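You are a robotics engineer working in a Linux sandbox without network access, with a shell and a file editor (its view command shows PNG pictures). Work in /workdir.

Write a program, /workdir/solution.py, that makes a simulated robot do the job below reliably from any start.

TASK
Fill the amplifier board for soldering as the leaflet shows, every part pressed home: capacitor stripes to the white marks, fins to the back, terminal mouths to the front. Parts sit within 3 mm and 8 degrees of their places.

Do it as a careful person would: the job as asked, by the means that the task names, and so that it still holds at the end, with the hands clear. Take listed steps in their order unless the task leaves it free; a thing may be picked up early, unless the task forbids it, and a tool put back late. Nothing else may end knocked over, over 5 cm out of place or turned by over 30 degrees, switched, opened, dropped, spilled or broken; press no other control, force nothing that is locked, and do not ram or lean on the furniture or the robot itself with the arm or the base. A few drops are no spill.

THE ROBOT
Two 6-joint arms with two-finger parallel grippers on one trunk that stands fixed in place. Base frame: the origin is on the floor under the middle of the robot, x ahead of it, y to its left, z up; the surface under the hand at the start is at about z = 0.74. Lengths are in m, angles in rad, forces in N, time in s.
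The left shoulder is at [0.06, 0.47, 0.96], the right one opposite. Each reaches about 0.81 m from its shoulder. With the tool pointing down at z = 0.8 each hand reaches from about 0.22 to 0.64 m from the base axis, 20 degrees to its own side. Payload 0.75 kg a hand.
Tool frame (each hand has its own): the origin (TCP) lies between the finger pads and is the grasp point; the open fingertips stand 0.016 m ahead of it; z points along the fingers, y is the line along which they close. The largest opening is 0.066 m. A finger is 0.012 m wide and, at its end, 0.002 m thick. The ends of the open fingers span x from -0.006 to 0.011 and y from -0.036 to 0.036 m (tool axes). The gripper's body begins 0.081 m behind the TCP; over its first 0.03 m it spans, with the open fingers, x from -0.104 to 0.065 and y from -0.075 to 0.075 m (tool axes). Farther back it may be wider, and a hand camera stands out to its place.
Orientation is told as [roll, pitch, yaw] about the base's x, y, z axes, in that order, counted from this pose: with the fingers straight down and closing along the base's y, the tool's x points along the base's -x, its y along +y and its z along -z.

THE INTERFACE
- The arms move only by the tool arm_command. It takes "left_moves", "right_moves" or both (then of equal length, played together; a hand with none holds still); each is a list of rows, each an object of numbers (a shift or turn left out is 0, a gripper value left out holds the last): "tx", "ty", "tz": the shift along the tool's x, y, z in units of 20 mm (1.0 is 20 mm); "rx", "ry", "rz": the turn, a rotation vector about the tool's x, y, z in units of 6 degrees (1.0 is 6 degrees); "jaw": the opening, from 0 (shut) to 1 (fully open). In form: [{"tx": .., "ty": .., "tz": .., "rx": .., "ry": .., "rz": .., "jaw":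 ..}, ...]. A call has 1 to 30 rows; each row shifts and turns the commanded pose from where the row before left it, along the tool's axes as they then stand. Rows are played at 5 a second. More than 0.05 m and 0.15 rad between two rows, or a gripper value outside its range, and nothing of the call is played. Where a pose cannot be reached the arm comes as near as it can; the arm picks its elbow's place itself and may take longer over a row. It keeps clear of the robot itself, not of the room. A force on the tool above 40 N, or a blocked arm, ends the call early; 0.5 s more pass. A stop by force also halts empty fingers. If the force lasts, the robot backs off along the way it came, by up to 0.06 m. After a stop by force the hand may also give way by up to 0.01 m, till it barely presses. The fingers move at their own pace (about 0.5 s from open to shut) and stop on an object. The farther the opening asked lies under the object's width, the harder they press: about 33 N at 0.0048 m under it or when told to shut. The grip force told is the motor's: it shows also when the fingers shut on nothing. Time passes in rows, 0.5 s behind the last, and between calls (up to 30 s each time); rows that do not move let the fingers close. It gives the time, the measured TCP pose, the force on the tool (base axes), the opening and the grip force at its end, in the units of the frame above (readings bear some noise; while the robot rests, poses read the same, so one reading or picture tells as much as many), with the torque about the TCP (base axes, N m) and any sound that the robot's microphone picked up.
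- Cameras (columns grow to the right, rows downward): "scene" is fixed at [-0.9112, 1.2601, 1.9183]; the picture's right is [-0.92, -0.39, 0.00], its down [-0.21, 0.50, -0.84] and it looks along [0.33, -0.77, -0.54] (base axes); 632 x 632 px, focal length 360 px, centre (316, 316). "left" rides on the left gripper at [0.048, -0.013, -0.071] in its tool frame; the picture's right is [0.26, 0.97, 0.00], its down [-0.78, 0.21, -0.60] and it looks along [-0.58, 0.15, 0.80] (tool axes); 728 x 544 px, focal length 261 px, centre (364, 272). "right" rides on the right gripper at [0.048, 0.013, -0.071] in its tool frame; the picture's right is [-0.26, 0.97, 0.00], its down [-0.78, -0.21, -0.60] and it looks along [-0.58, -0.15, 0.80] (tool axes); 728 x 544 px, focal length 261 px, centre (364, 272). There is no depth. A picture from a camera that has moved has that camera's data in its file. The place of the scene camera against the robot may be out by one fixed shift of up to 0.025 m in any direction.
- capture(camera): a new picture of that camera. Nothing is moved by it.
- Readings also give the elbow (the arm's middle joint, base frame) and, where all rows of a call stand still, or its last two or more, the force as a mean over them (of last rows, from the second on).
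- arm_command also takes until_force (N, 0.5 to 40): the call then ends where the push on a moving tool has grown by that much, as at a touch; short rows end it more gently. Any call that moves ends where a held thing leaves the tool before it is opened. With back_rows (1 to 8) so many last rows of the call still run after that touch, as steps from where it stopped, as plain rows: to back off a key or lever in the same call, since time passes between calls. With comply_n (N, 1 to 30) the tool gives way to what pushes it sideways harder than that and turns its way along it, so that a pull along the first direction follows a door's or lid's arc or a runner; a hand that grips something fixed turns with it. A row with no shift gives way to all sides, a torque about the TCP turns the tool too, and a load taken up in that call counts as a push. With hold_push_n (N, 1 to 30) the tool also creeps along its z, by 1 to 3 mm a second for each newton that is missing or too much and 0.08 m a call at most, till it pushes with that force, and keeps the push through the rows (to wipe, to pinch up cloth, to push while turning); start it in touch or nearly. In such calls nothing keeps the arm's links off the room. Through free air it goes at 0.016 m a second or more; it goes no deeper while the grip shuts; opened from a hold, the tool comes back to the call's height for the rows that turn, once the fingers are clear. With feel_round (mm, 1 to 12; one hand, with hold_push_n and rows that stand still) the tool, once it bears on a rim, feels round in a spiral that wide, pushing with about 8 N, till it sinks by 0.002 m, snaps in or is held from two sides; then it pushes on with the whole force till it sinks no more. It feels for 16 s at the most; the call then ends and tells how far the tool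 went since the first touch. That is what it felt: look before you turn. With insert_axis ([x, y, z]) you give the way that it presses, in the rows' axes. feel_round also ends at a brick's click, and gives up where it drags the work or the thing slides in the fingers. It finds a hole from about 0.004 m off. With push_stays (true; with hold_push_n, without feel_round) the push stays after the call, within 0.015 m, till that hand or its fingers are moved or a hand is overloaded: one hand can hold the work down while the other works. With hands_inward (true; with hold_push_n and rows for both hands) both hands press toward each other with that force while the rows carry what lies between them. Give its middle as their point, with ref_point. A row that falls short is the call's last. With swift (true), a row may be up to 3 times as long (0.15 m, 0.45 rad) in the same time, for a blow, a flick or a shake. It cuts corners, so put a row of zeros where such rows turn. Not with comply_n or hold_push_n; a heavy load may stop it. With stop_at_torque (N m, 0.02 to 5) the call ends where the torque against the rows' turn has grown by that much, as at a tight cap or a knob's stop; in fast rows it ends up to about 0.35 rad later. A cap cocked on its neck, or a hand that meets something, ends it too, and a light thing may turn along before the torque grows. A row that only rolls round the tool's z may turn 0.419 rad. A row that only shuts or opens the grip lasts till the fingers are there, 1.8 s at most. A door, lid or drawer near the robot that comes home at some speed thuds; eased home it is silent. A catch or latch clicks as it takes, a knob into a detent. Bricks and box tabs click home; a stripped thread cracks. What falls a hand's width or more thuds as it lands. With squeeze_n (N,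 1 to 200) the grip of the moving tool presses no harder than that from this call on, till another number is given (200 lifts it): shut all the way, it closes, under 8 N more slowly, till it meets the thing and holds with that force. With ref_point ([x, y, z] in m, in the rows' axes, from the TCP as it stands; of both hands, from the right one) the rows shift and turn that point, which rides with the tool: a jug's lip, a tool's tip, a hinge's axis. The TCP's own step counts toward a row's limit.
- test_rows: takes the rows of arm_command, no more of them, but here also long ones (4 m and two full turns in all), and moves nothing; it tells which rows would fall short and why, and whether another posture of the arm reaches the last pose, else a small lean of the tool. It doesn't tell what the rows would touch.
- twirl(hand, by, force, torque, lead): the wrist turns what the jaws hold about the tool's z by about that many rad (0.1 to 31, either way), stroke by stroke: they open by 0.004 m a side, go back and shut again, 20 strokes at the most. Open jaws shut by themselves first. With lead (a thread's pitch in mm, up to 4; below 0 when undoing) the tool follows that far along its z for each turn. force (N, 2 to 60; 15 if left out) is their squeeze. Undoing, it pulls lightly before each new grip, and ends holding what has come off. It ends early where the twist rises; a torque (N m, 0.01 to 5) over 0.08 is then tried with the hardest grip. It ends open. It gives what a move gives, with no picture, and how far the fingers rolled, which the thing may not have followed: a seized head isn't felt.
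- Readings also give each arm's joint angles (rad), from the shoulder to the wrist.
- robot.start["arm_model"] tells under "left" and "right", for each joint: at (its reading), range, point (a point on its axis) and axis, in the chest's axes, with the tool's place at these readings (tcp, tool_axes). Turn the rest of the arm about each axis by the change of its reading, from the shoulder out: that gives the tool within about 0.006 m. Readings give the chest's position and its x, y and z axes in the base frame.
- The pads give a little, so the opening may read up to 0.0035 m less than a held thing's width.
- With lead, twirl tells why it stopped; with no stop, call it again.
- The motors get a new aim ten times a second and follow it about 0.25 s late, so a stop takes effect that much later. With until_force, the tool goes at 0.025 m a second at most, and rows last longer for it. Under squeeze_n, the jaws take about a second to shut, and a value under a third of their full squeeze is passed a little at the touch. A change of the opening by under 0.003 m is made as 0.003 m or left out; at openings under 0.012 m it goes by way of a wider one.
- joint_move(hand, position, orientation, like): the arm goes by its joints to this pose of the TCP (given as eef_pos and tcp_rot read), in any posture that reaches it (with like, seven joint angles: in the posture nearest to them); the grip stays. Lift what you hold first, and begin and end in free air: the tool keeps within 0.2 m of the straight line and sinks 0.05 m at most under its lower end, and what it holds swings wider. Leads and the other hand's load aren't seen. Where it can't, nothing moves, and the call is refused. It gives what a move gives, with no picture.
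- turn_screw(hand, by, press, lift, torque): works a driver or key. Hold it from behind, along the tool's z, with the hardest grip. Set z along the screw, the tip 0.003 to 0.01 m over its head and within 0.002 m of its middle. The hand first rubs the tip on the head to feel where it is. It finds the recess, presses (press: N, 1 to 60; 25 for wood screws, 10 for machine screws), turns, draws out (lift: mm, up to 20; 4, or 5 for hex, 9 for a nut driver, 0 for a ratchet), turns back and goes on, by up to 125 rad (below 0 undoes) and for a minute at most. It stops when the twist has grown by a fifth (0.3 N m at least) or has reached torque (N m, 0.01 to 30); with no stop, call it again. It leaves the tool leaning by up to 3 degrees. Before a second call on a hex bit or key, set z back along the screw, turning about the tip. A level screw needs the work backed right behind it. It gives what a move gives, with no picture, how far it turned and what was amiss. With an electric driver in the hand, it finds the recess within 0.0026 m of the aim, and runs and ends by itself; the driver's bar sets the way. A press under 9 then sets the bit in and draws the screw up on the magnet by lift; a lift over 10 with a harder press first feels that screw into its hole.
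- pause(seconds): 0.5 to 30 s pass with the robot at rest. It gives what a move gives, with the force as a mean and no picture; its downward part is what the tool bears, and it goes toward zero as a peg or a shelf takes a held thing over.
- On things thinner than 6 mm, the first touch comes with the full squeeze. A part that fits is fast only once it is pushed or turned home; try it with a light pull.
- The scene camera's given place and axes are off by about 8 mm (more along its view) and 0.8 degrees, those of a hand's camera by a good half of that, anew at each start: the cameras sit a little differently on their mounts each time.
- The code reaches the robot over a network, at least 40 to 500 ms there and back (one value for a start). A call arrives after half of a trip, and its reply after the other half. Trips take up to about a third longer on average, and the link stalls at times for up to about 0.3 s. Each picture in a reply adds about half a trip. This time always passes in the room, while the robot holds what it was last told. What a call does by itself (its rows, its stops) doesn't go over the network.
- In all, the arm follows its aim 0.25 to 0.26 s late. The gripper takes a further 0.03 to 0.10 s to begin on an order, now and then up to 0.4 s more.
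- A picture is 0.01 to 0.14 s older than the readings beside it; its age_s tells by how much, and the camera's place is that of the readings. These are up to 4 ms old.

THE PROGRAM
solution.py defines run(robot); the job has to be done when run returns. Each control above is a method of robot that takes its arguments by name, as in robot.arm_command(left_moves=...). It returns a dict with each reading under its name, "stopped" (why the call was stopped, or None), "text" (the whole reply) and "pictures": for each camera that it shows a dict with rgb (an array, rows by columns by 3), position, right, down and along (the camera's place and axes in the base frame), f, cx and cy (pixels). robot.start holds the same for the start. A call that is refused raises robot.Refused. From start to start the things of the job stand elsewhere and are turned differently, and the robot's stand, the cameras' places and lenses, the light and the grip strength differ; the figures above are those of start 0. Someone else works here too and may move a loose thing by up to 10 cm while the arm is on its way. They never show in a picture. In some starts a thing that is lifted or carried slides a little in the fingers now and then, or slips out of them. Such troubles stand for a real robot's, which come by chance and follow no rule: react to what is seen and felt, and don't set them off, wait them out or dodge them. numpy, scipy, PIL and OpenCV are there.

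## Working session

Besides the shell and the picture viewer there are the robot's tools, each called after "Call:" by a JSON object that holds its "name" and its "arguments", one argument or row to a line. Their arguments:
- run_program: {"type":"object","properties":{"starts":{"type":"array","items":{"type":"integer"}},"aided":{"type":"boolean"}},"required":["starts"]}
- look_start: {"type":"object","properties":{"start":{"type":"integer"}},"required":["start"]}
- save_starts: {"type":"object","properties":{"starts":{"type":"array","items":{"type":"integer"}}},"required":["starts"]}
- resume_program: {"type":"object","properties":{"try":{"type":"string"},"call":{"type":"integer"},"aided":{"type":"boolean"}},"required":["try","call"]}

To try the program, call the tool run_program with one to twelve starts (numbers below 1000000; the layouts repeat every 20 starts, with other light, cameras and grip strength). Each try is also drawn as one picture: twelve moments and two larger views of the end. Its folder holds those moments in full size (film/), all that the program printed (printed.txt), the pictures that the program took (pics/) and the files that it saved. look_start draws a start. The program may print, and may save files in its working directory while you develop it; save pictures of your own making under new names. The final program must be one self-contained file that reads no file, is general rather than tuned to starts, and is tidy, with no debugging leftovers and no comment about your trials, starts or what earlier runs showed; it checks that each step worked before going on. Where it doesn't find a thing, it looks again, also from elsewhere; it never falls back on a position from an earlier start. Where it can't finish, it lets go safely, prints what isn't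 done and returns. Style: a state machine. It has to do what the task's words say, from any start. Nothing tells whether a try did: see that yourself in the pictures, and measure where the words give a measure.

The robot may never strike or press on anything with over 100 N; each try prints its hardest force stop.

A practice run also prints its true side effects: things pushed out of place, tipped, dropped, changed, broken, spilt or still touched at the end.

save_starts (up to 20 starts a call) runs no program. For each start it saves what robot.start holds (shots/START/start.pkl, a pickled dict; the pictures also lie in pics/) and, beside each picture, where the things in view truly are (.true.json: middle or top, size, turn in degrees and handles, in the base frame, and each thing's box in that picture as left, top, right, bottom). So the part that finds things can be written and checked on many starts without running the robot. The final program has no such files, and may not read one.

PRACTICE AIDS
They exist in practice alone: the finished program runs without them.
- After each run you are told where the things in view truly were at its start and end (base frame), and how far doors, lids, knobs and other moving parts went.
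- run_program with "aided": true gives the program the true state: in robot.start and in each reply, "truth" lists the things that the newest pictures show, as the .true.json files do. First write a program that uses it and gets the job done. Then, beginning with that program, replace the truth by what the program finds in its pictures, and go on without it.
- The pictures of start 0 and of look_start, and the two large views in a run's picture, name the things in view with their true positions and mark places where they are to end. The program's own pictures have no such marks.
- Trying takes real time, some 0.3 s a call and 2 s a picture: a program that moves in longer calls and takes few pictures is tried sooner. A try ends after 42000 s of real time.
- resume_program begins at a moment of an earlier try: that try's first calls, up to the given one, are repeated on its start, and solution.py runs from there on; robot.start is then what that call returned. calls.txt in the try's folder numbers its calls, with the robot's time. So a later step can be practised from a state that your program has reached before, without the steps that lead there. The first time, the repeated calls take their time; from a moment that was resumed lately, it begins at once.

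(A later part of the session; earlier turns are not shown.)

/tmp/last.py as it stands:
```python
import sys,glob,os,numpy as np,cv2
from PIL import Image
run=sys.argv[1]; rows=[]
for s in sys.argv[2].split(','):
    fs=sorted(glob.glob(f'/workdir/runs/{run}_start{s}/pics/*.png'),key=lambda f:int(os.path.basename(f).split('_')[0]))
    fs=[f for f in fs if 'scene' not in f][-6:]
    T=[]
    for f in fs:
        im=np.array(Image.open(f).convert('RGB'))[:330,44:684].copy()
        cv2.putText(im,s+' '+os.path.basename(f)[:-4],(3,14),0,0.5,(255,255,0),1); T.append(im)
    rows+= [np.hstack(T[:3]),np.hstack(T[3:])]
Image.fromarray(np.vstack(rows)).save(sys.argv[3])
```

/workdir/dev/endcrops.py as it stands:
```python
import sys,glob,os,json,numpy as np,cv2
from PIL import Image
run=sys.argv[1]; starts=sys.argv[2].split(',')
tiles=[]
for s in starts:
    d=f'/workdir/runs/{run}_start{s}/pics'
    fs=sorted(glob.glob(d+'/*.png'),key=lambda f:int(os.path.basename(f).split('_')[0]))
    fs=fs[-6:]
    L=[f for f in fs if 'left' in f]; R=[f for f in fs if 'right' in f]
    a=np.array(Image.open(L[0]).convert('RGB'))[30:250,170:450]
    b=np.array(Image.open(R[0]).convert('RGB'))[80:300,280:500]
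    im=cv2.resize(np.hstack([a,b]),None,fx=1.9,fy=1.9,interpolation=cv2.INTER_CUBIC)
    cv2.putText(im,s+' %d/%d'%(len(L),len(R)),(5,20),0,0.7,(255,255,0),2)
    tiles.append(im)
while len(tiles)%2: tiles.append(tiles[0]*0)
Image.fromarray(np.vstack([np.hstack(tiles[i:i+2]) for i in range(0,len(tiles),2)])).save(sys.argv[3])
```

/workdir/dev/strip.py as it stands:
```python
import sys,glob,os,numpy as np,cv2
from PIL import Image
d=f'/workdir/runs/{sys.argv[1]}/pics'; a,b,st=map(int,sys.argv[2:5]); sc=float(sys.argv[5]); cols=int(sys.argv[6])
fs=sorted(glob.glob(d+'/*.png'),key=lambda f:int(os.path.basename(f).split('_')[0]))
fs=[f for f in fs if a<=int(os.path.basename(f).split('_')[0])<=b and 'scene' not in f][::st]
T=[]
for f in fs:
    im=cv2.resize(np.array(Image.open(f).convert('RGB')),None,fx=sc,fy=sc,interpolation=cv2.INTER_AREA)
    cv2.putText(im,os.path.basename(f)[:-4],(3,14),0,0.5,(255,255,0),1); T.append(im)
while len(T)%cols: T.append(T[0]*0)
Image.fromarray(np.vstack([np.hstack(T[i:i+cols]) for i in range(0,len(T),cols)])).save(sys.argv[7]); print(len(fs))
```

View /tmp/m1.png

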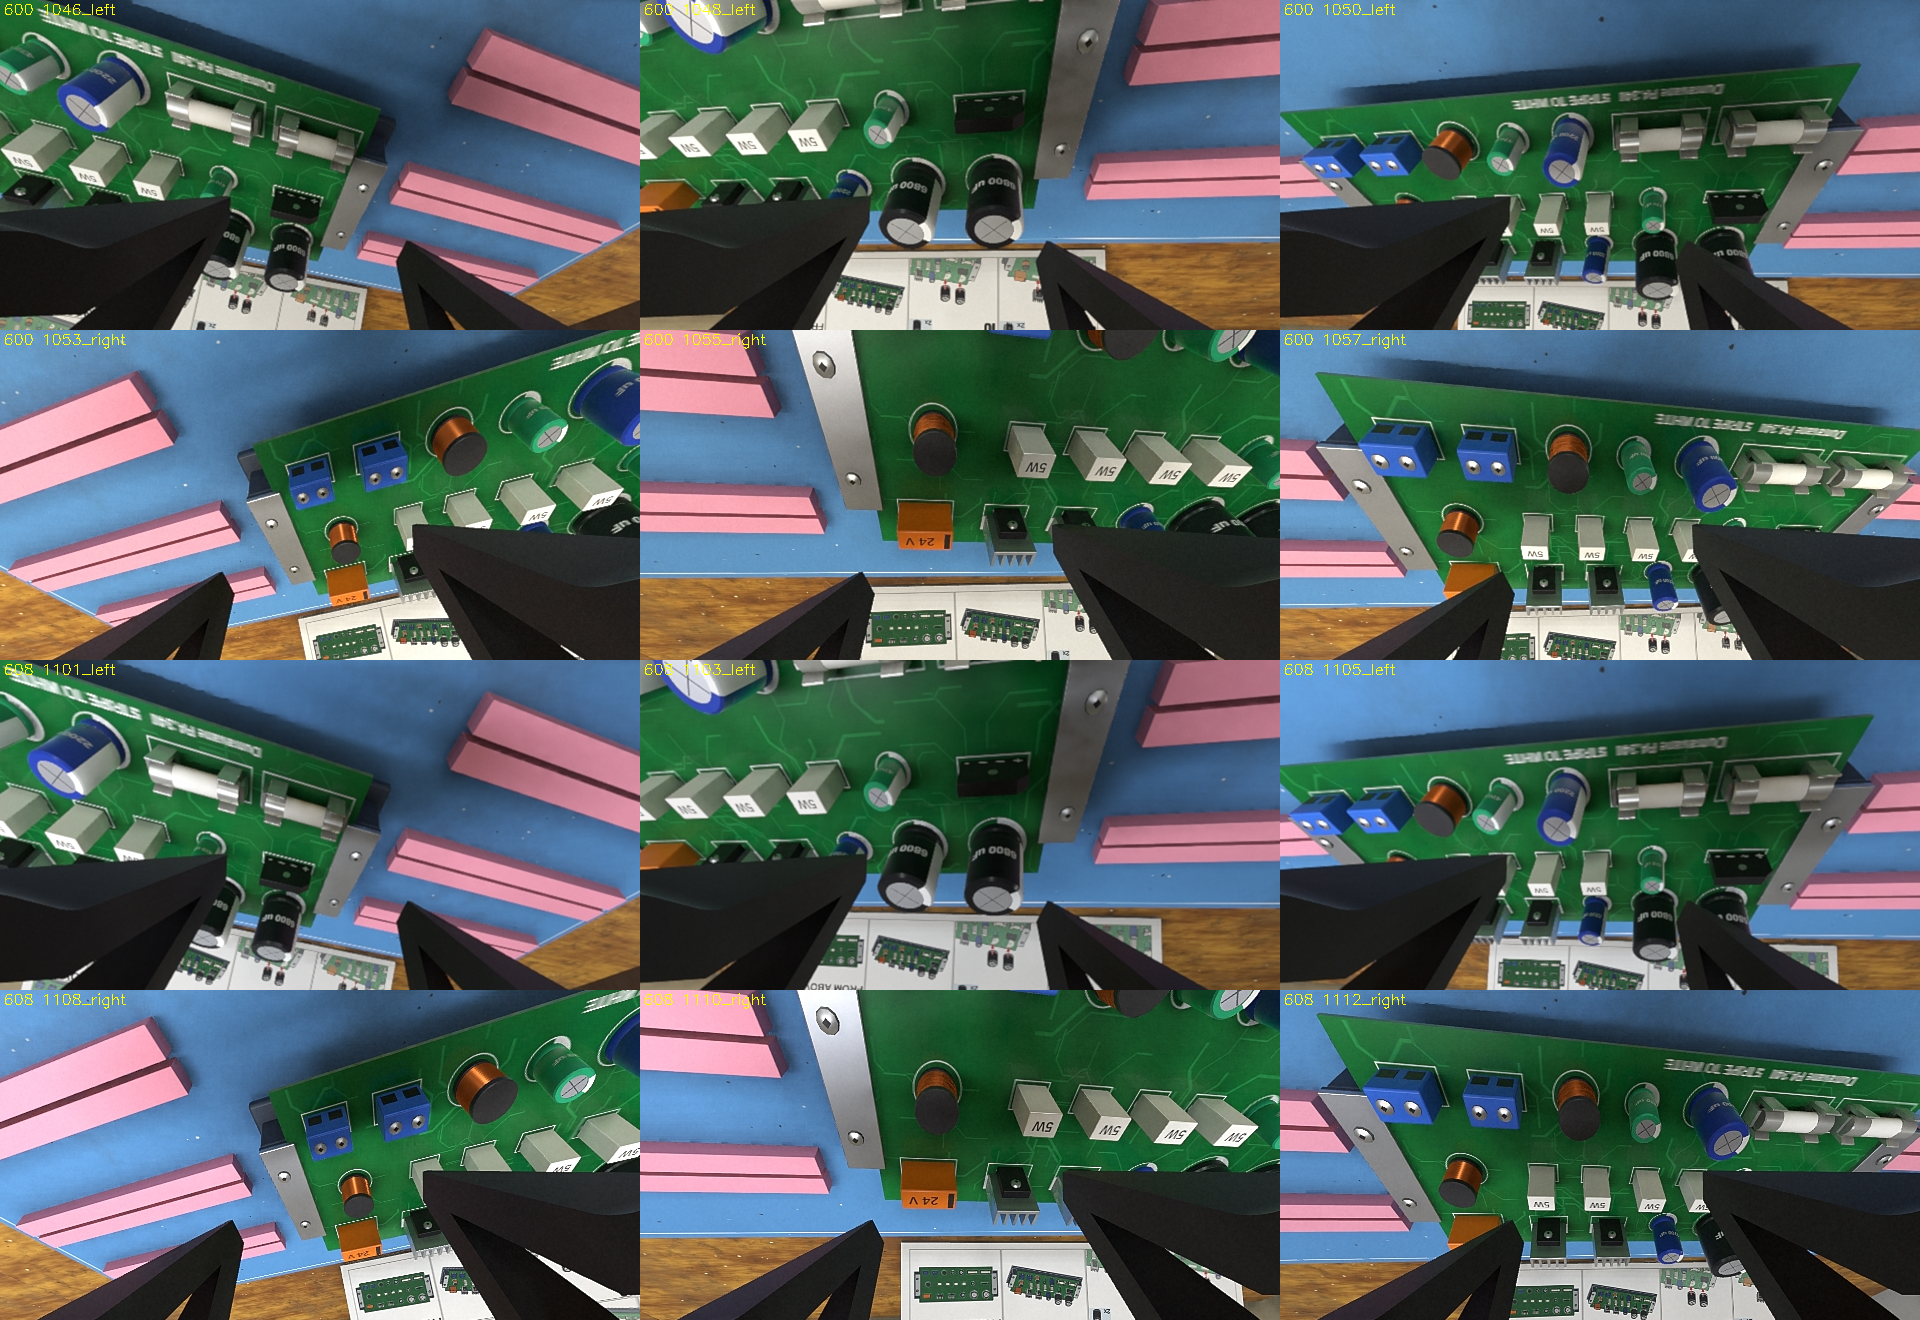

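Call:
{"name": "run_program", "arguments": {
  "starts": [611,612,614,615,616,617,618,619]
}}

```text
start 611: the program ran to its end; ended at 1911 s after 1198 calls; force stops 0; side effects: none; picture: runs/042_start611/film.png
truly, at the start (base frame, m): big capacitor middle [0.64, 0.21, 0.782], turned -90.0 degrees; big capacitor middle [0.64, 0.35, 0.782], turned 90.0 degrees; medium capacitor middle [0.565, 0.21, 0.777], turned -90.0 degrees; medium capacitor middle [0.64, -0.35, 0.777], turned -90.0 degrees; slim capacitor middle [0.49, 0.28, 0.773], turned 90.0 degrees; cement resistor middle [0.49, 0.21, 0.774], turned -90.0 degrees; cement resistor middle [0.565, 0.28, 0.774], turned -90.0 degrees; cement resistor middle [0.49, -0.28, 0.774], turned -90.0 degrees; cement resistor middle [0.565, -0.35, 0.774], turned -90.0 degrees; copper coil middle [0.565, 0.35, 0.772], turned -90.0 degrees; copper coil middle [0.565, -0.21, 0.772], turned -90.0 degrees; finned transistor middle [0.645, 0.28, 0.777], turned -90.0 degrees; finned transistor middle [0.645, -0.21, 0.777], turned -90.0 degrees; speaker relay middle [0.64, -0.28, 0.774], turned 90.0 degrees; bridge rectifier middle [0.49, 0.35, 0.772], turned -90.0 degrees; terminal block middle [0.49, -0.21, 0.771], turned -90.0 degrees
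truly, at the end (base frame, m): big capacitor middle [0.614, 0.067, 0.81], turned -90.0 degrees; big capacitor middle [0.614, 0.114, 0.81], turned -90.0 degrees; medium capacitor middle [0.527, 0.02, 0.805], turned -90.0 degrees; medium capacitor middle [0.613, 0.024, 0.805], turned -90.0 degrees; slim capacitor middle [0.571, 0.064, 0.801], turned -90.0 degrees; slim capacitor middle [0.527, -0.013, 0.801], turned -90.0 degrees; cement resistor middle [0.57, -0.001, 0.802], turned -90.0 degrees; cement resistor middle [0.571, 0.029, 0.802], turned -90.0 degrees; cement resistor middle [0.57, -0.033, 0.802], turned -90.0 degrees; cement resistor middle [0.57, -0.064, 0.802], turned -90.0 degrees; copper coil middle [0.527, -0.045, 0.799], turned -90.0 degrees; copper coil middle [0.569, -0.107, 0.8], turned -90.0 degrees; finned transistor middle [0.617, -0.019, 0.805], turned -90.0 degrees; finned transistor middle [0.616, -0.063, 0.805], turned -90.0 degrees; bridge rectifier middle [0.571, 0.112, 0.8], turned -90.0 degrees; terminal block middle [0.527, -0.081, 0.798], turned -90.0 degrees
insert: the coil is held so that the hand has no room at its seat
grasp: the fingers don't get down to the medium capacitor
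All parts are pressed home.

start 612: the program ran to its end; ended at 1233 s after 944 calls; force stops 0; side effects: none; picture: runs/042_start612/film.png
truly, at the start (base frame, m): big capacitor middle [0.64, 0.21, 0.782], turned -90.0 degrees; big capacitor middle [0.64, 0.35, 0.782], turned 90.0 degrees; medium capacitor middle [0.565, 0.21, 0.777], turned -90.0 degrees; medium capacitor middle [0.64, -0.35, 0.777], turned -90.0 degrees; slim capacitor middle [0.49, 0.28, 0.773], turned 90.0 degrees; cement resistor middle [0.49, 0.21, 0.774], turned -90.0 degrees; cement resistor middle [0.565, 0.28, 0.774], turned -90.0 degrees; cement resistor middle [0.49, -0.28, 0.774], turned -90.0 degrees; cement resistor middle [0.565, -0.35, 0.774], turned -90.0 degrees; copper coil middle [0.565, 0.35, 0.772], turned -90.0 degrees; copper coil middle [0.565, -0.21, 0.772], turned -90.0 degrees; finned transistor middle [0.645, 0.28, 0.777], turned -90.0 degrees; finned transistor middle [0.645, -0.21, 0.777], turned -90.0 degrees; speaker relay middle [0.64, -0.28, 0.774], turned 90.0 degrees; bridge rectifier middle [0.49, 0.35, 0.772], turned -90.0 degrees; terminal block middle [0.49, -0.21, 0.771], turned -90.0 degrees
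truly, at the end (base frame, m): big capacitor middle [0.615, 0.067, 0.81], turned -90.0 degrees; big capacitor middle [0.616, 0.114, 0.81], turned -90.0 degrees; medium capacitor middle [0.529, 0.019, 0.805], turned -90.0 degrees; medium capacitor middle [0.615, 0.023, 0.805], turned -90.0 degrees; slim capacitor middle [0.572, 0.063, 0.801], turned -90.0 degrees; slim capacitor middle [0.529, -0.013, 0.801], turned -90.0 degrees; cement resistor middle [0.572, -0.002, 0.802], turned -90.0 degrees; cement resistor middle [0.572, 0.029, 0.802], turned -90.0 degrees; cement resistor middle [0.572, -0.033, 0.802], turned -90.0 degrees; cement resistor middle [0.571, -0.064, 0.802], turned -90.0 degrees; copper coil middle [0.529, -0.045, 0.799], turned -90.0 degrees; copper coil middle [0.571, -0.108, 0.8], turned -90.0 degrees; finned transistor middle [0.618, -0.019, 0.805], turned -90.0 degrees; finned transistor middle [0.618, -0.063, 0.805], turned -90.0 degrees; speaker relay middle [0.614, -0.111, 0.801], turned -90.0 degrees; bridge rectifier middle [0.573, 0.111, 0.799], turned -90.0 degrees
All parts are pressed home.

start 614: the program ran to its end; ended at 1538 s after 1193 calls; force stops 0; side effects: none; picture: runs/042_start614/film.png
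truly, at the start (base frame, m): big capacitor middle [0.64, 0.21, 0.782], turned -90.0 degrees; big capacitor middle [0.64, 0.35, 0.782], turned 90.0 degrees; medium capacitor middle [0.565, 0.21, 0.777], turned -90.0 degrees; medium capacitor middle [0.64, -0.35, 0.777], turned -90.0 degrees; slim capacitor middle [0.49, 0.28, 0.773], turned 90.0 degrees; cement resistor middle [0.49, 0.21, 0.774], turned -90.0 degrees; cement resistor middle [0.565, 0.28, 0.774], turned -90.0 degrees; cement resistor middle [0.49, -0.28, 0.774], turned -90.0 degrees; cement resistor middle [0.565, -0.35, 0.774], turned -90.0 degrees; copper coil middle [0.565, 0.35, 0.772], turned -90.0 degrees; copper coil middle [0.565, -0.21, 0.772], turned -90.0 degrees; finned transistor middle [0.645, 0.28, 0.777], turned -90.0 degrees; finned transistor middle [0.645, -0.21, 0.777], turned -90.0 degrees; speaker relay middle [0.64, -0.28, 0.774], turned 90.0 degrees; bridge rectifier middle [0.49, 0.35, 0.772], turned -90.0 degrees; terminal block middle [0.49, -0.21, 0.771], turned -90.0 degrees
truly, at the end (base frame, m): big capacitor middle [0.615, 0.067, 0.81], turned -90.0 degrees; big capacitor middle [0.616, 0.114, 0.81], turned -90.0 degrees; medium capacitor middle [0.615, 0.024, 0.805], turned -90.0 degrees; medium capacitor middle [0.529, 0.019, 0.805], turned -90.0 degrees; slim capacitor middle [0.572, 0.063, 0.801], turned -90.0 degrees; slim capacitor middle [0.529, -0.014, 0.801], turned -90.0 degrees; cement resistor middle [0.572, -0.001, 0.802], turned -90.0 degrees; cement resistor middle [0.572, 0.03, 0.802], turned -90.0 degrees; cement resistor middle [0.572, -0.033, 0.802], turned -90.0 degrees; cement resistor middle [0.572, -0.064, 0.802], turned -90.0 degrees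; copper coil middle [0.529, -0.045, 0.799], turned -90.0 degrees; copper coil middle [0.571, -0.107, 0.8], turned -90.0 degrees; finned transistor middle [0.618, -0.019, 0.805], turned -90.0 degrees; finned transistor middle [0.618, -0.063, 0.805], turned -90.0 degrees; bridge rectifier middle [0.572, 0.112, 0.799], turned -90.0 degrees; terminal block middle [0.529, -0.081, 0.798], turned -90.0 degrees
insert: the medium capacitor is held so that the hand has no room at its seat
All parts are pressed home.

start 615: the program ran to its end; ended at 1355 s after 1036 calls; force stops 0; side effects: none; picture: runs/042_start615/film.png
truly, at the start (base frame, m): big capacitor middle [0.64, 0.21, 0.782], turned -90.0 degrees; big capacitor middle [0.64, 0.35, 0.782], turned 90.0 degrees; medium capacitor middle [0.565, 0.21, 0.777], turned -90.0 degrees; medium capacitor middle [0.64, -0.35, 0.777], turned -90.0 degrees; slim capacitor middle [0.49, 0.28, 0.773], turned 90.0 degrees; cement resistor middle [0.49, 0.21, 0.774], turned -90.0 degrees; cement resistor middle [0.49, -0.28, 0.774], turned -90.0 degrees; copper coil middle [0.565, -0.21, 0.772], turned -90.0 degrees; finned transistor middle [0.645, 0.28, 0.777], turned -90.0 degrees; finned transistor middle [0.645, -0.21, 0.777], turned -90.0 degrees; speaker relay middle [0.64, -0.28, 0.774], turned 90.0 degrees; bridge rectifier middle [0.49, 0.35, 0.772], turned -90.0 degrees; terminal block middle [0.49, -0.21, 0.771], turned -90.0 degrees; terminal block middle [0.565, -0.28, 0.771], turned 90.0 degrees; cartridge fuse middle [0.459, -0.045, 0.764], turned -90.0 degrees; bare amplifier board middle [0.575, 0.0, 0.779], turned -90.0 degrees
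truly, at the end (base frame, m): big capacitor middle [0.615, 0.068, 0.81], turned -90.0 degrees; big capacitor middle [0.615, 0.115, 0.81], turned -90.0 degrees; medium capacitor middle [0.615, 0.024, 0.805], turned -90.0 degrees; medium capacitor middle [0.529, 0.019, 0.804], turned -90.0 degrees; slim capacitor middle [0.572, 0.063, 0.801], turned -90.0 degrees; slim capacitor middle [0.529, -0.013, 0.801], turned -90.0 degrees; cement resistor middle [0.572, -0.001, 0.802], turned -90.0 degrees; cement resistor middle [0.572, 0.03, 0.802], turned -90.0 degrees; cement resistor middle [0.572, -0.033, 0.802], turned -90.0 degrees; copper coil middle [0.529, -0.045, 0.799], turned -90.0 degrees; copper coil middle [0.572, -0.107, 0.799], turned -90.0 degrees; finned transistor middle [0.618, -0.018, 0.804], turned -90.0 degrees; finned transistor middle [0.618, -0.063, 0.805], turned -90.0 degrees; bridge rectifier middle [0.572, 0.112, 0.799], turned -90.0 degrees; terminal block middle [0.529, -0.08, 0.798], turned -90.0 degrees; terminal block middle [0.529, -0.116, 0.798], turned -90.0 degrees
grasp: the terminal block is held so that the hand has no room at its seat
grasp: the terminal block is held so that the hand has no room at its seat
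All parts are pressed home.

start 616: the program ran to its end; ended at 1202 s after 967 calls; force stops 0; side effects: none; picture: runs/042_start616/film.png
truly, at the start (base frame, m): big capacitor middle [0.64, 0.21, 0.782], turned -90.0 degrees; big capacitor middle [0.64, 0.35, 0.782], turned 90.0 degrees; medium capacitor middle [0.565, 0.21, 0.777], turned -90.0 degrees; medium capacitor middle [0.64, -0.35, 0.777], turned -90.0 degrees; slim capacitor middle [0.49, 0.28, 0.773], turned 90.0 degrees; cement resistor middle [0.49, 0.21, 0.774], turned -90.0 degrees; cement resistor middle [0.565, 0.28, 0.774], turned -90.0 degrees; cement resistor middle [0.49, -0.28, 0.774], turned -90.0 degrees; copper coil middle [0.565, 0.35, 0.772], turned -90.0 degrees; copper coil middle [0.565, -0.21, 0.772], turned -90.0 degrees; finned transistor middle [0.645, 0.28, 0.777], turned -90.0 degrees; finned transistor middle [0.645, -0.21, 0.777], turned -90.0 degrees; speaker relay middle [0.64, -0.28, 0.774], turned 90.0 degrees; bridge rectifier middle [0.49, 0.35, 0.772], turned -90.0 degrees; terminal block middle [0.49, -0.21, 0.771], turned -90.0 degrees; terminal block middle [0.565, -0.28, 0.771], turned 90.0 degrees
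truly, at the end (base frame, m): big capacitor middle [0.615, 0.067, 0.81], turned -90.0 degrees; big capacitor middle [0.616, 0.114, 0.81], turned -90.0 degrees; medium capacitor middle [0.529, 0.02, 0.805], turned -90.0 degrees; medium capacitor middle [0.615, 0.023, 0.805], turned -90.0 degrees; slim capacitor middle [0.572, 0.064, 0.801], turned -90.0 degrees; slim capacitor middle [0.529, -0.013, 0.801], turned -90.0 degrees; cement resistor middle [0.572, -0.001, 0.802], turned -90.0 degrees; cement resistor middle [0.572, 0.03, 0.802], turned -90.0 degrees; cement resistor middle [0.572, -0.033, 0.802], turned -90.0 degrees; copper coil middle [0.529, -0.045, 0.8], turned -90.0 degrees; copper coil middle [0.571, -0.107, 0.799], turned -90.0 degrees; finned transistor middle [0.618, -0.019, 0.805], turned -90.0 degrees; finned transistor middle [0.618, -0.063, 0.804], turned -90.0 degrees; speaker relay middle [0.614, -0.111, 0.801], turned -90.0 degrees; bridge rectifier middle [0.573, 0.112, 0.799], turned -90.0 degrees; terminal block middle [0.528, -0.08, 0.798], turned -90.0 degrees
All parts are pressed home.

start 617: the program ran to its end; ended at 1233 s after 948 calls; force stops 0; side effects: none; picture: runs/042_start617/film.png
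truly, at the start (base frame, m): big capacitor middle [0.64, 0.21, 0.782], turned -90.0 degrees; big capacitor middle [0.64, 0.35, 0.782], turned 90.0 degrees; medium capacitor middle [0.565, 0.21, 0.777], turned -90.0 degrees; medium capacitor middle [0.64, -0.35, 0.777], turned -90.0 degrees; slim capacitor middle [0.49, 0.28, 0.773], turned 90.0 degrees; cement resistor middle [0.49, 0.21, 0.774], turned -90.0 degrees; cement resistor middle [0.565, 0.28, 0.774], turned -90.0 degrees; cement resistor middle [0.49, -0.28, 0.774], turned -90.0 degrees; copper coil middle [0.565, 0.35, 0.772], turned -90.0 degrees; copper coil middle [0.565, -0.21, 0.772], turned -90.0 degrees; finned transistor middle [0.645, 0.28, 0.777], turned -90.0 degrees; finned transistor middle [0.645, -0.21, 0.777], turned -90.0 degrees; speaker relay middle [0.64, -0.28, 0.774], turned 90.0 degrees; terminal block middle [0.49, -0.21, 0.771], turned -90.0 degrees; terminal block middle [0.565, -0.28, 0.771], turned 90.0 degrees; cartridge fuse middle [0.459, 0.045, 0.764], turned -90.0 degrees
truly, at the end (base frame, m): big capacitor middle [0.614, 0.069, 0.81], turned -91.0 degrees; big capacitor middle [0.615, 0.116, 0.81], turned -91.0 degrees; medium capacitor middle [0.528, 0.022, 0.805], turned -91.0 degrees; medium capacitor middle [0.614, 0.026, 0.805], turned -91.0 degrees; slim capacitor middle [0.571, 0.065, 0.801], turned -91.0 degrees; slim capacitor middle [0.527, -0.011, 0.801], turned -91.0 degrees; cement resistor middle [0.57, 0.001, 0.802], turned -91.0 degrees; cement resistor middle [0.571, 0.032, 0.802], turned -91.0 degrees; cement resistor middle [0.57, -0.031, 0.802], turned -91.0 degrees; cement resistor middle [0.57, -0.062, 0.802], turned -91.0 degrees;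 copper coil middle [0.527, -0.043, 0.799], turned -91.0 degrees; copper coil middle [0.569, -0.105, 0.8], turned -91.0 degrees; finned transistor middle [0.617, -0.018, 0.805], turned -91.0 degrees; finned transistor middle [0.616, -0.061, 0.805], turned -91.0 degrees; speaker relay middle [0.612, -0.109, 0.801], turned -91.0 degrees; bridge rectifier middle [0.571, 0.114, 0.799], turned -91.0 degrees
insert: the terminal block is held so that the hand has no room at its seat
All parts are pressed home.

start 618: the program ran to its end; ended at 1479 s after 1042 calls; force stops 0; side effects: none; picture: runs/042_start618/film.png
truly, at the start (base frame, m): big capacitor middle [0.64, 0.21, 0.782], turned -90.0 degrees; big capacitor middle [0.64, 0.35, 0.782], turned 90.0 degrees; medium capacitor middle [0.565, 0.21, 0.777], turned -90.0 degrees; medium capacitor middle [0.64, -0.35, 0.777], turned -90.0 degrees; slim capacitor middle [0.49, 0.28, 0.773], turned 90.0 degrees; cement resistor middle [0.49, 0.21, 0.774], turned -90.0 degrees; cement resistor middle [0.565, 0.28, 0.774], turned -90.0 degrees; cement resistor middle [0.49, -0.28, 0.774], turned -90.0 degrees; copper coil middle [0.565, 0.35, 0.772], turned -90.0 degrees; copper coil middle [0.565, -0.21, 0.772], turned -90.0 degrees; finned transistor middle [0.645, 0.28, 0.777], turned -90.0 degrees; finned transistor middle [0.645, -0.21, 0.777], turned -90.0 degrees; speaker relay middle [0.64, -0.28, 0.774], turned 90.0 degrees; terminal block middle [0.49, -0.21, 0.771], turned -90.0 degrees; terminal block middle [0.565, -0.28, 0.771], turned 90.0 degrees; cartridge fuse middle [0.459, 0.045, 0.764], turned -90.0 degrees
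truly, at the end (base frame, m): big capacitor middle [0.614, 0.068, 0.81], turned -91.0 degrees; big capacitor middle [0.614, 0.115, 0.81], turned -91.0 degrees; medium capacitor middle [0.527, 0.023, 0.805], turned -91.0 degrees; medium capacitor middle [0.613, 0.025, 0.805], turned -91.0 degrees; slim capacitor middle [0.571, 0.066, 0.801], turned -91.0 degrees; slim capacitor middle [0.527, -0.011, 0.801], turned -91.0 degrees; cement resistor middle [0.57, 0.0, 0.802], turned -91.0 degrees; cement resistor middle [0.57, 0.031, 0.802], turned -91.0 degrees; cement resistor middle [0.569, -0.031, 0.802], turned -91.0 degrees; cement resistor middle [0.569, -0.062, 0.802], turned -91.0 degrees; copper coil middle [0.526, -0.043, 0.799], turned -91.0 degrees; copper coil middle [0.568, -0.105, 0.8], turned -91.0 degrees; finned transistor middle [0.616, -0.018, 0.805], turned -91.0 degrees; finned transistor middle [0.615, -0.061, 0.805], turned -91.0 degrees; bridge rectifier middle [0.571, 0.113, 0.8], turned -91.0 degrees; terminal block middle [0.526, -0.079, 0.798], turned -91.0 degrees
All parts are pressed home.

start 619: the program ran to its end; ended at 1339 s after 1103 calls; force stops 0; side effects: none; picture: runs/042_start619/film.png
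truly, at the start (base frame, m): big capacitor middle [0.64, 0.21, 0.782], turned -90.0 degrees; big capacitor middle [0.64, 0.35, 0.782], turned 90.0 degrees; medium capacitor middle [0.565, 0.21, 0.777], turned -90.0 degrees; medium capacitor middle [0.64, -0.35, 0.777], turned -90.0 degrees; slim capacitor middle [0.49, 0.28, 0.773], turned 90.0 degrees; cement resistor middle [0.49, 0.21, 0.774], turned -90.0 degrees; cement resistor middle [0.565, 0.28, 0.774], turned -90.0 degrees; cement resistor middle [0.49, -0.28, 0.774], turned -90.0 degrees; cement resistor middle [0.565, -0.35, 0.774], turned -90.0 degrees; copper coil middle [0.565, 0.35, 0.772], turned -90.0 degrees; copper coil middle [0.565, -0.21, 0.772], turned -90.0 degrees; finned transistor middle [0.645, 0.28, 0.777], turned -90.0 degrees; finned transistor middle [0.645, -0.21, 0.777], turned -90.0 degrees; speaker relay middle [0.64, -0.28, 0.774], turned 90.0 degrees; bridge rectifier middle [0.49, 0.35, 0.772], turned -90.0 degrees; terminal block middle [0.49, -0.21, 0.771], turned -90.0 degrees
truly, at the end (base frame, m): big capacitor middle [0.613, 0.067, 0.81], turned -90.0 degrees; big capacitor middle [0.614, 0.113, 0.81], turned -90.0 degrees; medium capacitor middle [0.526, 0.019, 0.805], turned -90.0 degrees; medium capacitor middle [0.612, 0.024, 0.804], turned -90.0 degrees; slim capacitor middle [0.57, 0.063, 0.801], turned -90.0 degrees; slim capacitor middle [0.526, -0.014, 0.801], turned -90.0 degrees; cement resistor middle [0.569, -0.002, 0.802], turned -90.0 degrees; cement resistor middle [0.569, 0.029, 0.802], turned -90.0 degrees; cement resistor middle [0.569, -0.033, 0.802], turned -90.0 degrees; cement resistor middle [0.569, -0.064, 0.802], turned -90.0 degrees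; copper coil middle [0.526, -0.045, 0.799], turned -90.0 degrees; copper coil middle [0.569, -0.107, 0.8], turned -90.0 degrees; finned transistor middle [0.616, -0.019, 0.805], turned -90.0 degrees; finned transistor middle [0.615, -0.063, 0.805], turned -90.0 degrees; speaker relay middle [0.612, -0.111, 0.801], turned -90.0 degrees; bridge rectifier middle [0.57, 0.112, 0.799], turned -90.0 degrees
push: the medium capacitor isn't home
push: the medium capacitor isn't home
All parts are pressed home.
```

```bash
cd /workdir/dev; ./py endcrops.py 042 611,612,614,615 /tmp/m1.png; ./py endcrops.py 042 616,617,618,619 /tmp/m2.png; ./py /tmp/last.py 042 615,616 /tmp/m3.png
```

```text
(no output)
```

View /tmp/m1.png

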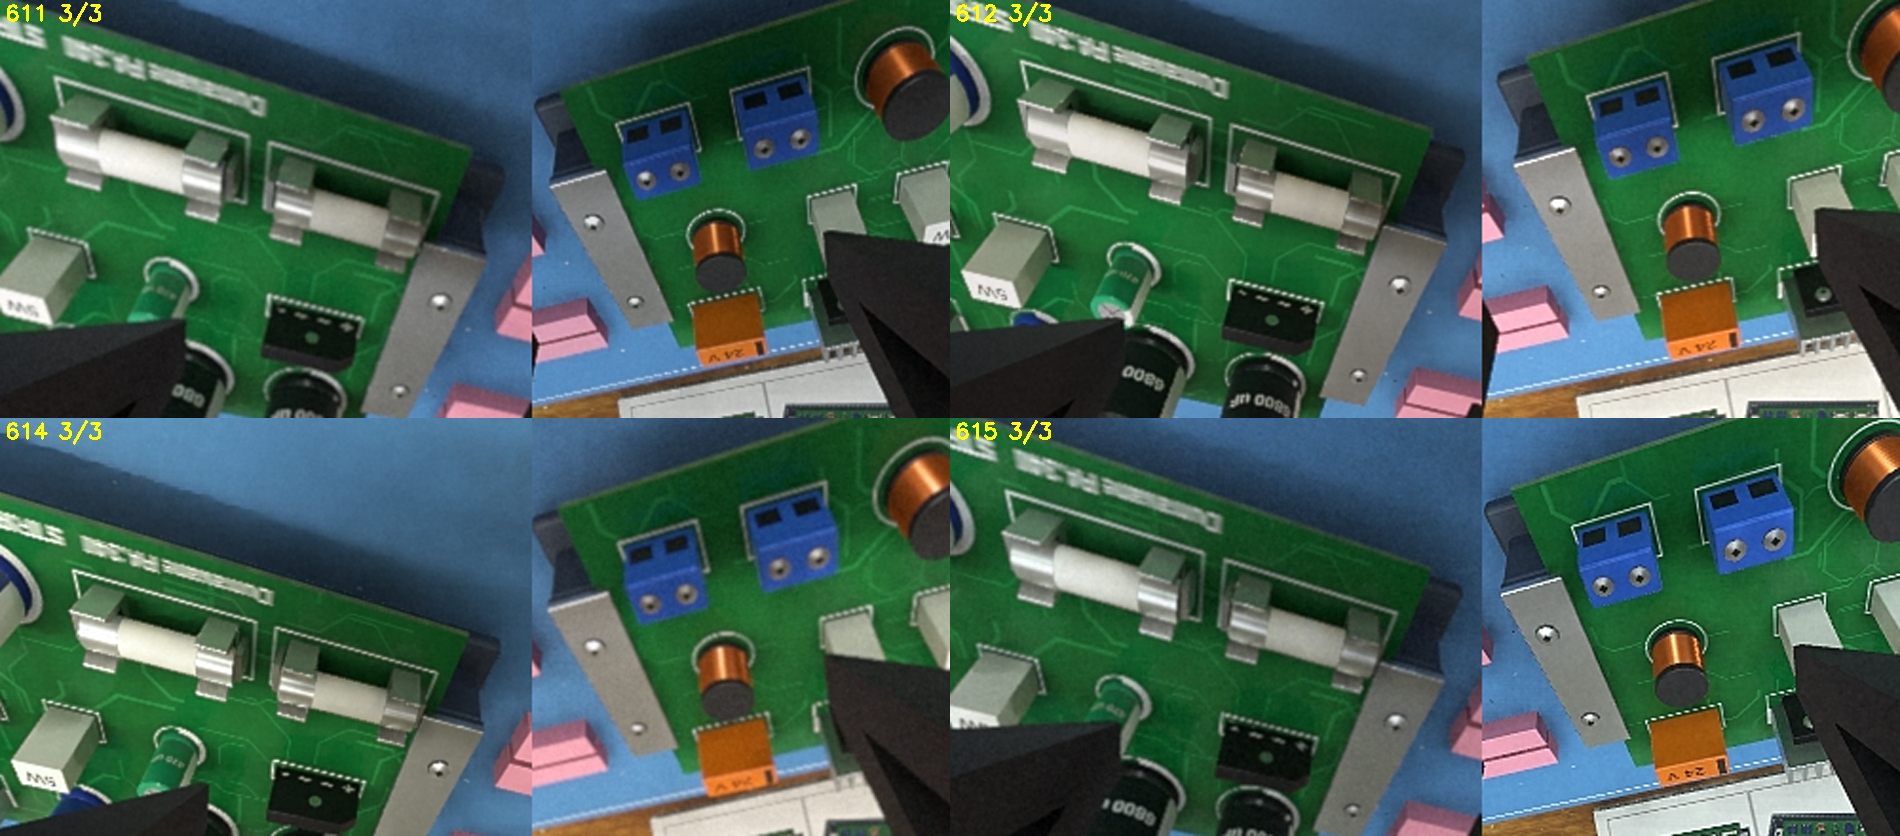

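View /tmp/m2.png

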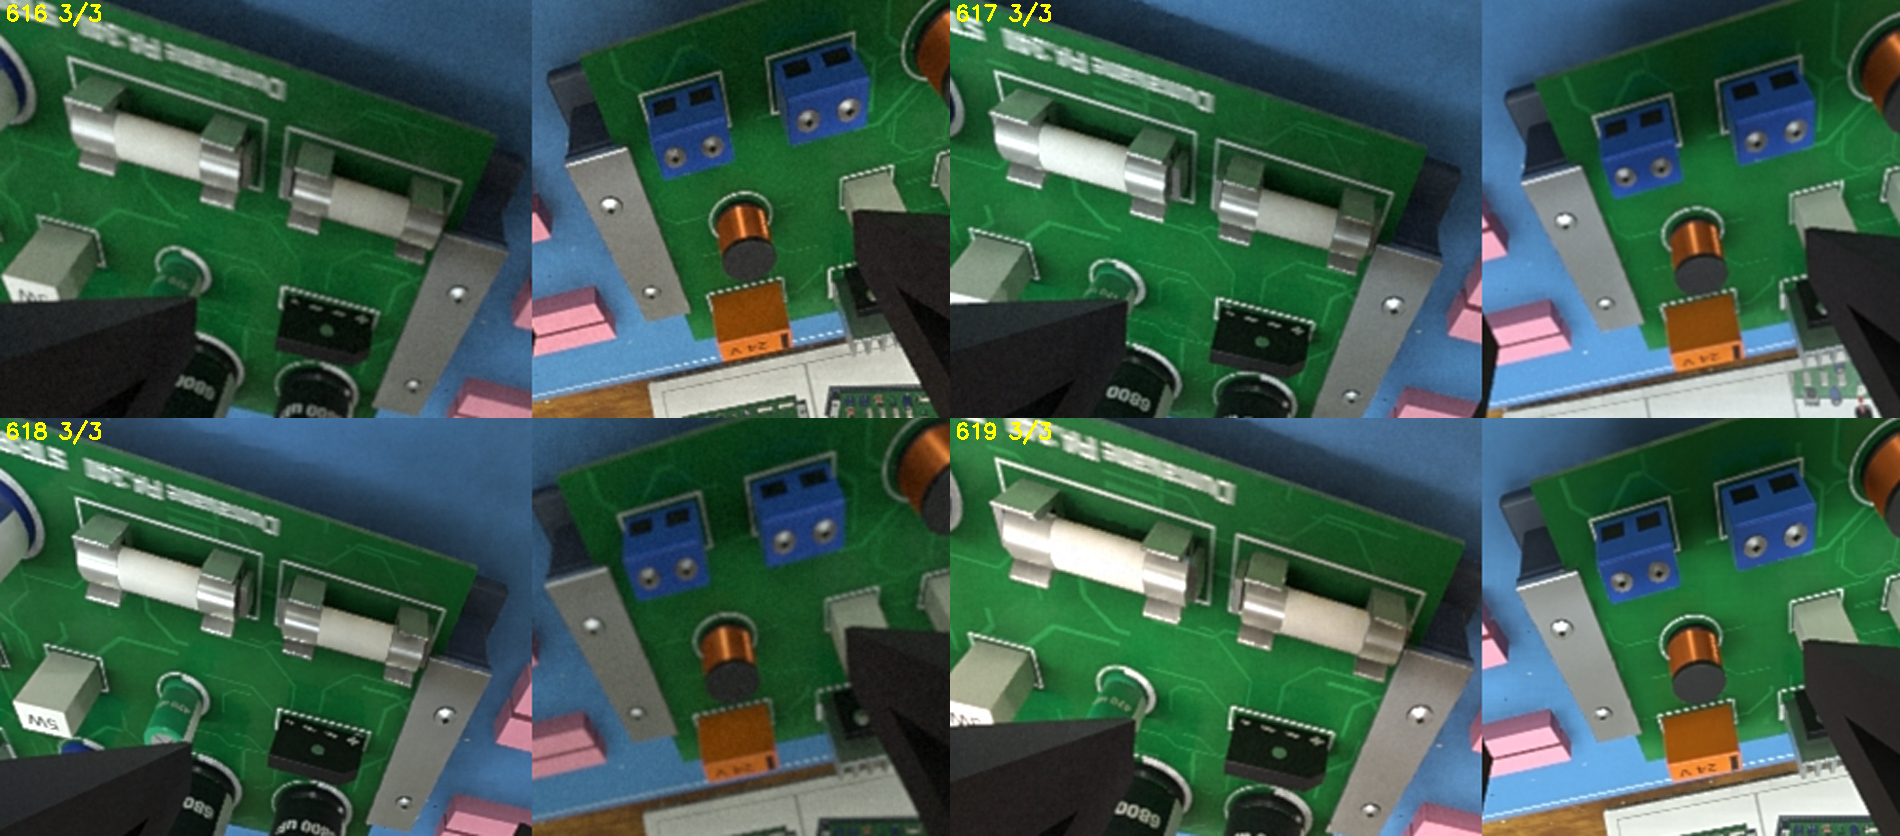

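View /tmp/m3.png

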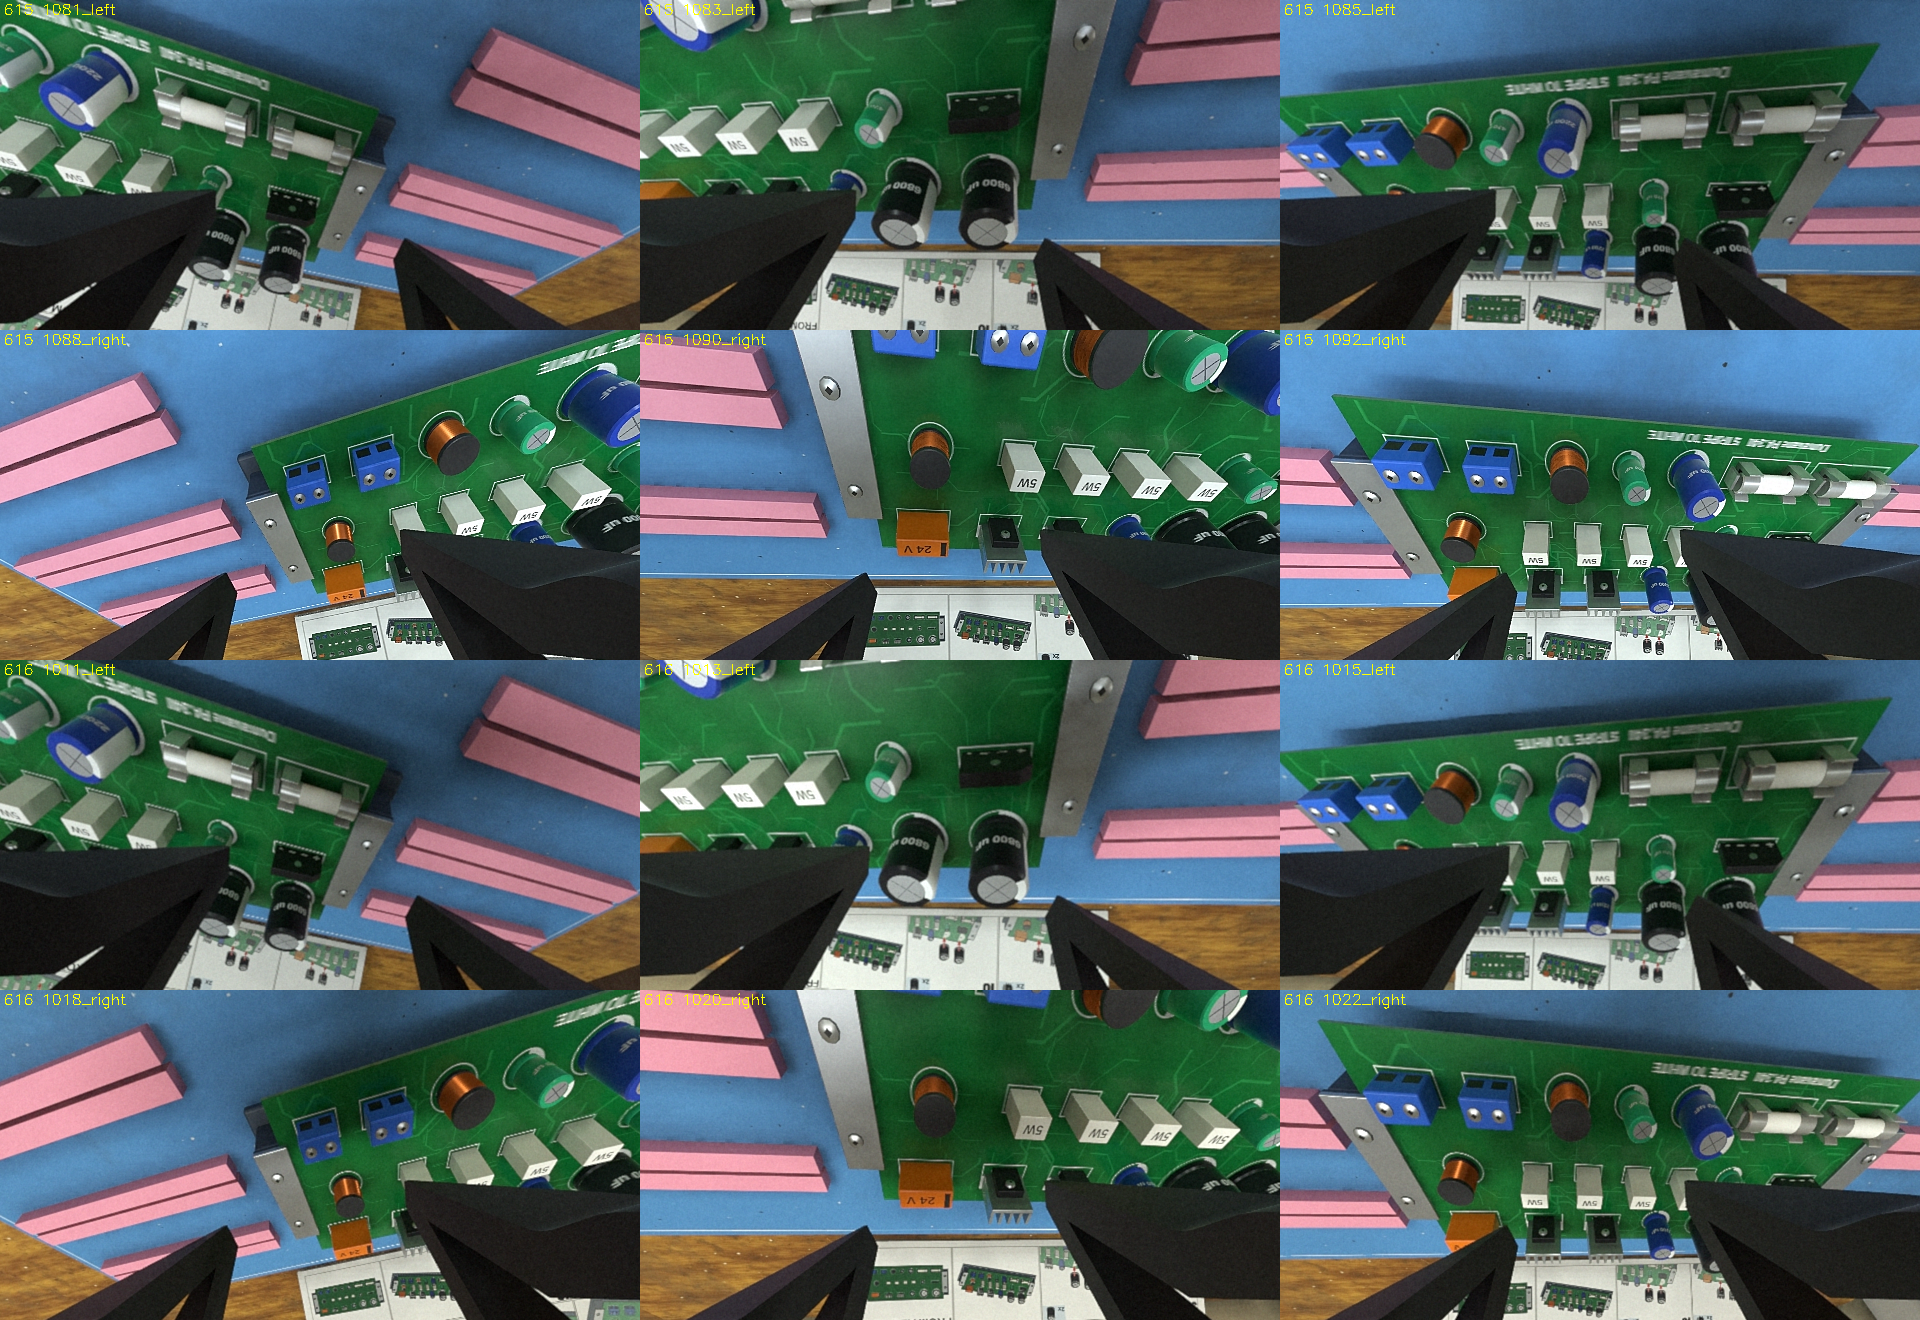

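```bash
cd /workdir/dev; ./py strip.py 042_start611 420 1130 2 0.33 8 /tmp/m1.png; ./py strip.py 042_start619 740 1060 1 0.33 8 /tmp/m2.png
```

```text
50
48
```

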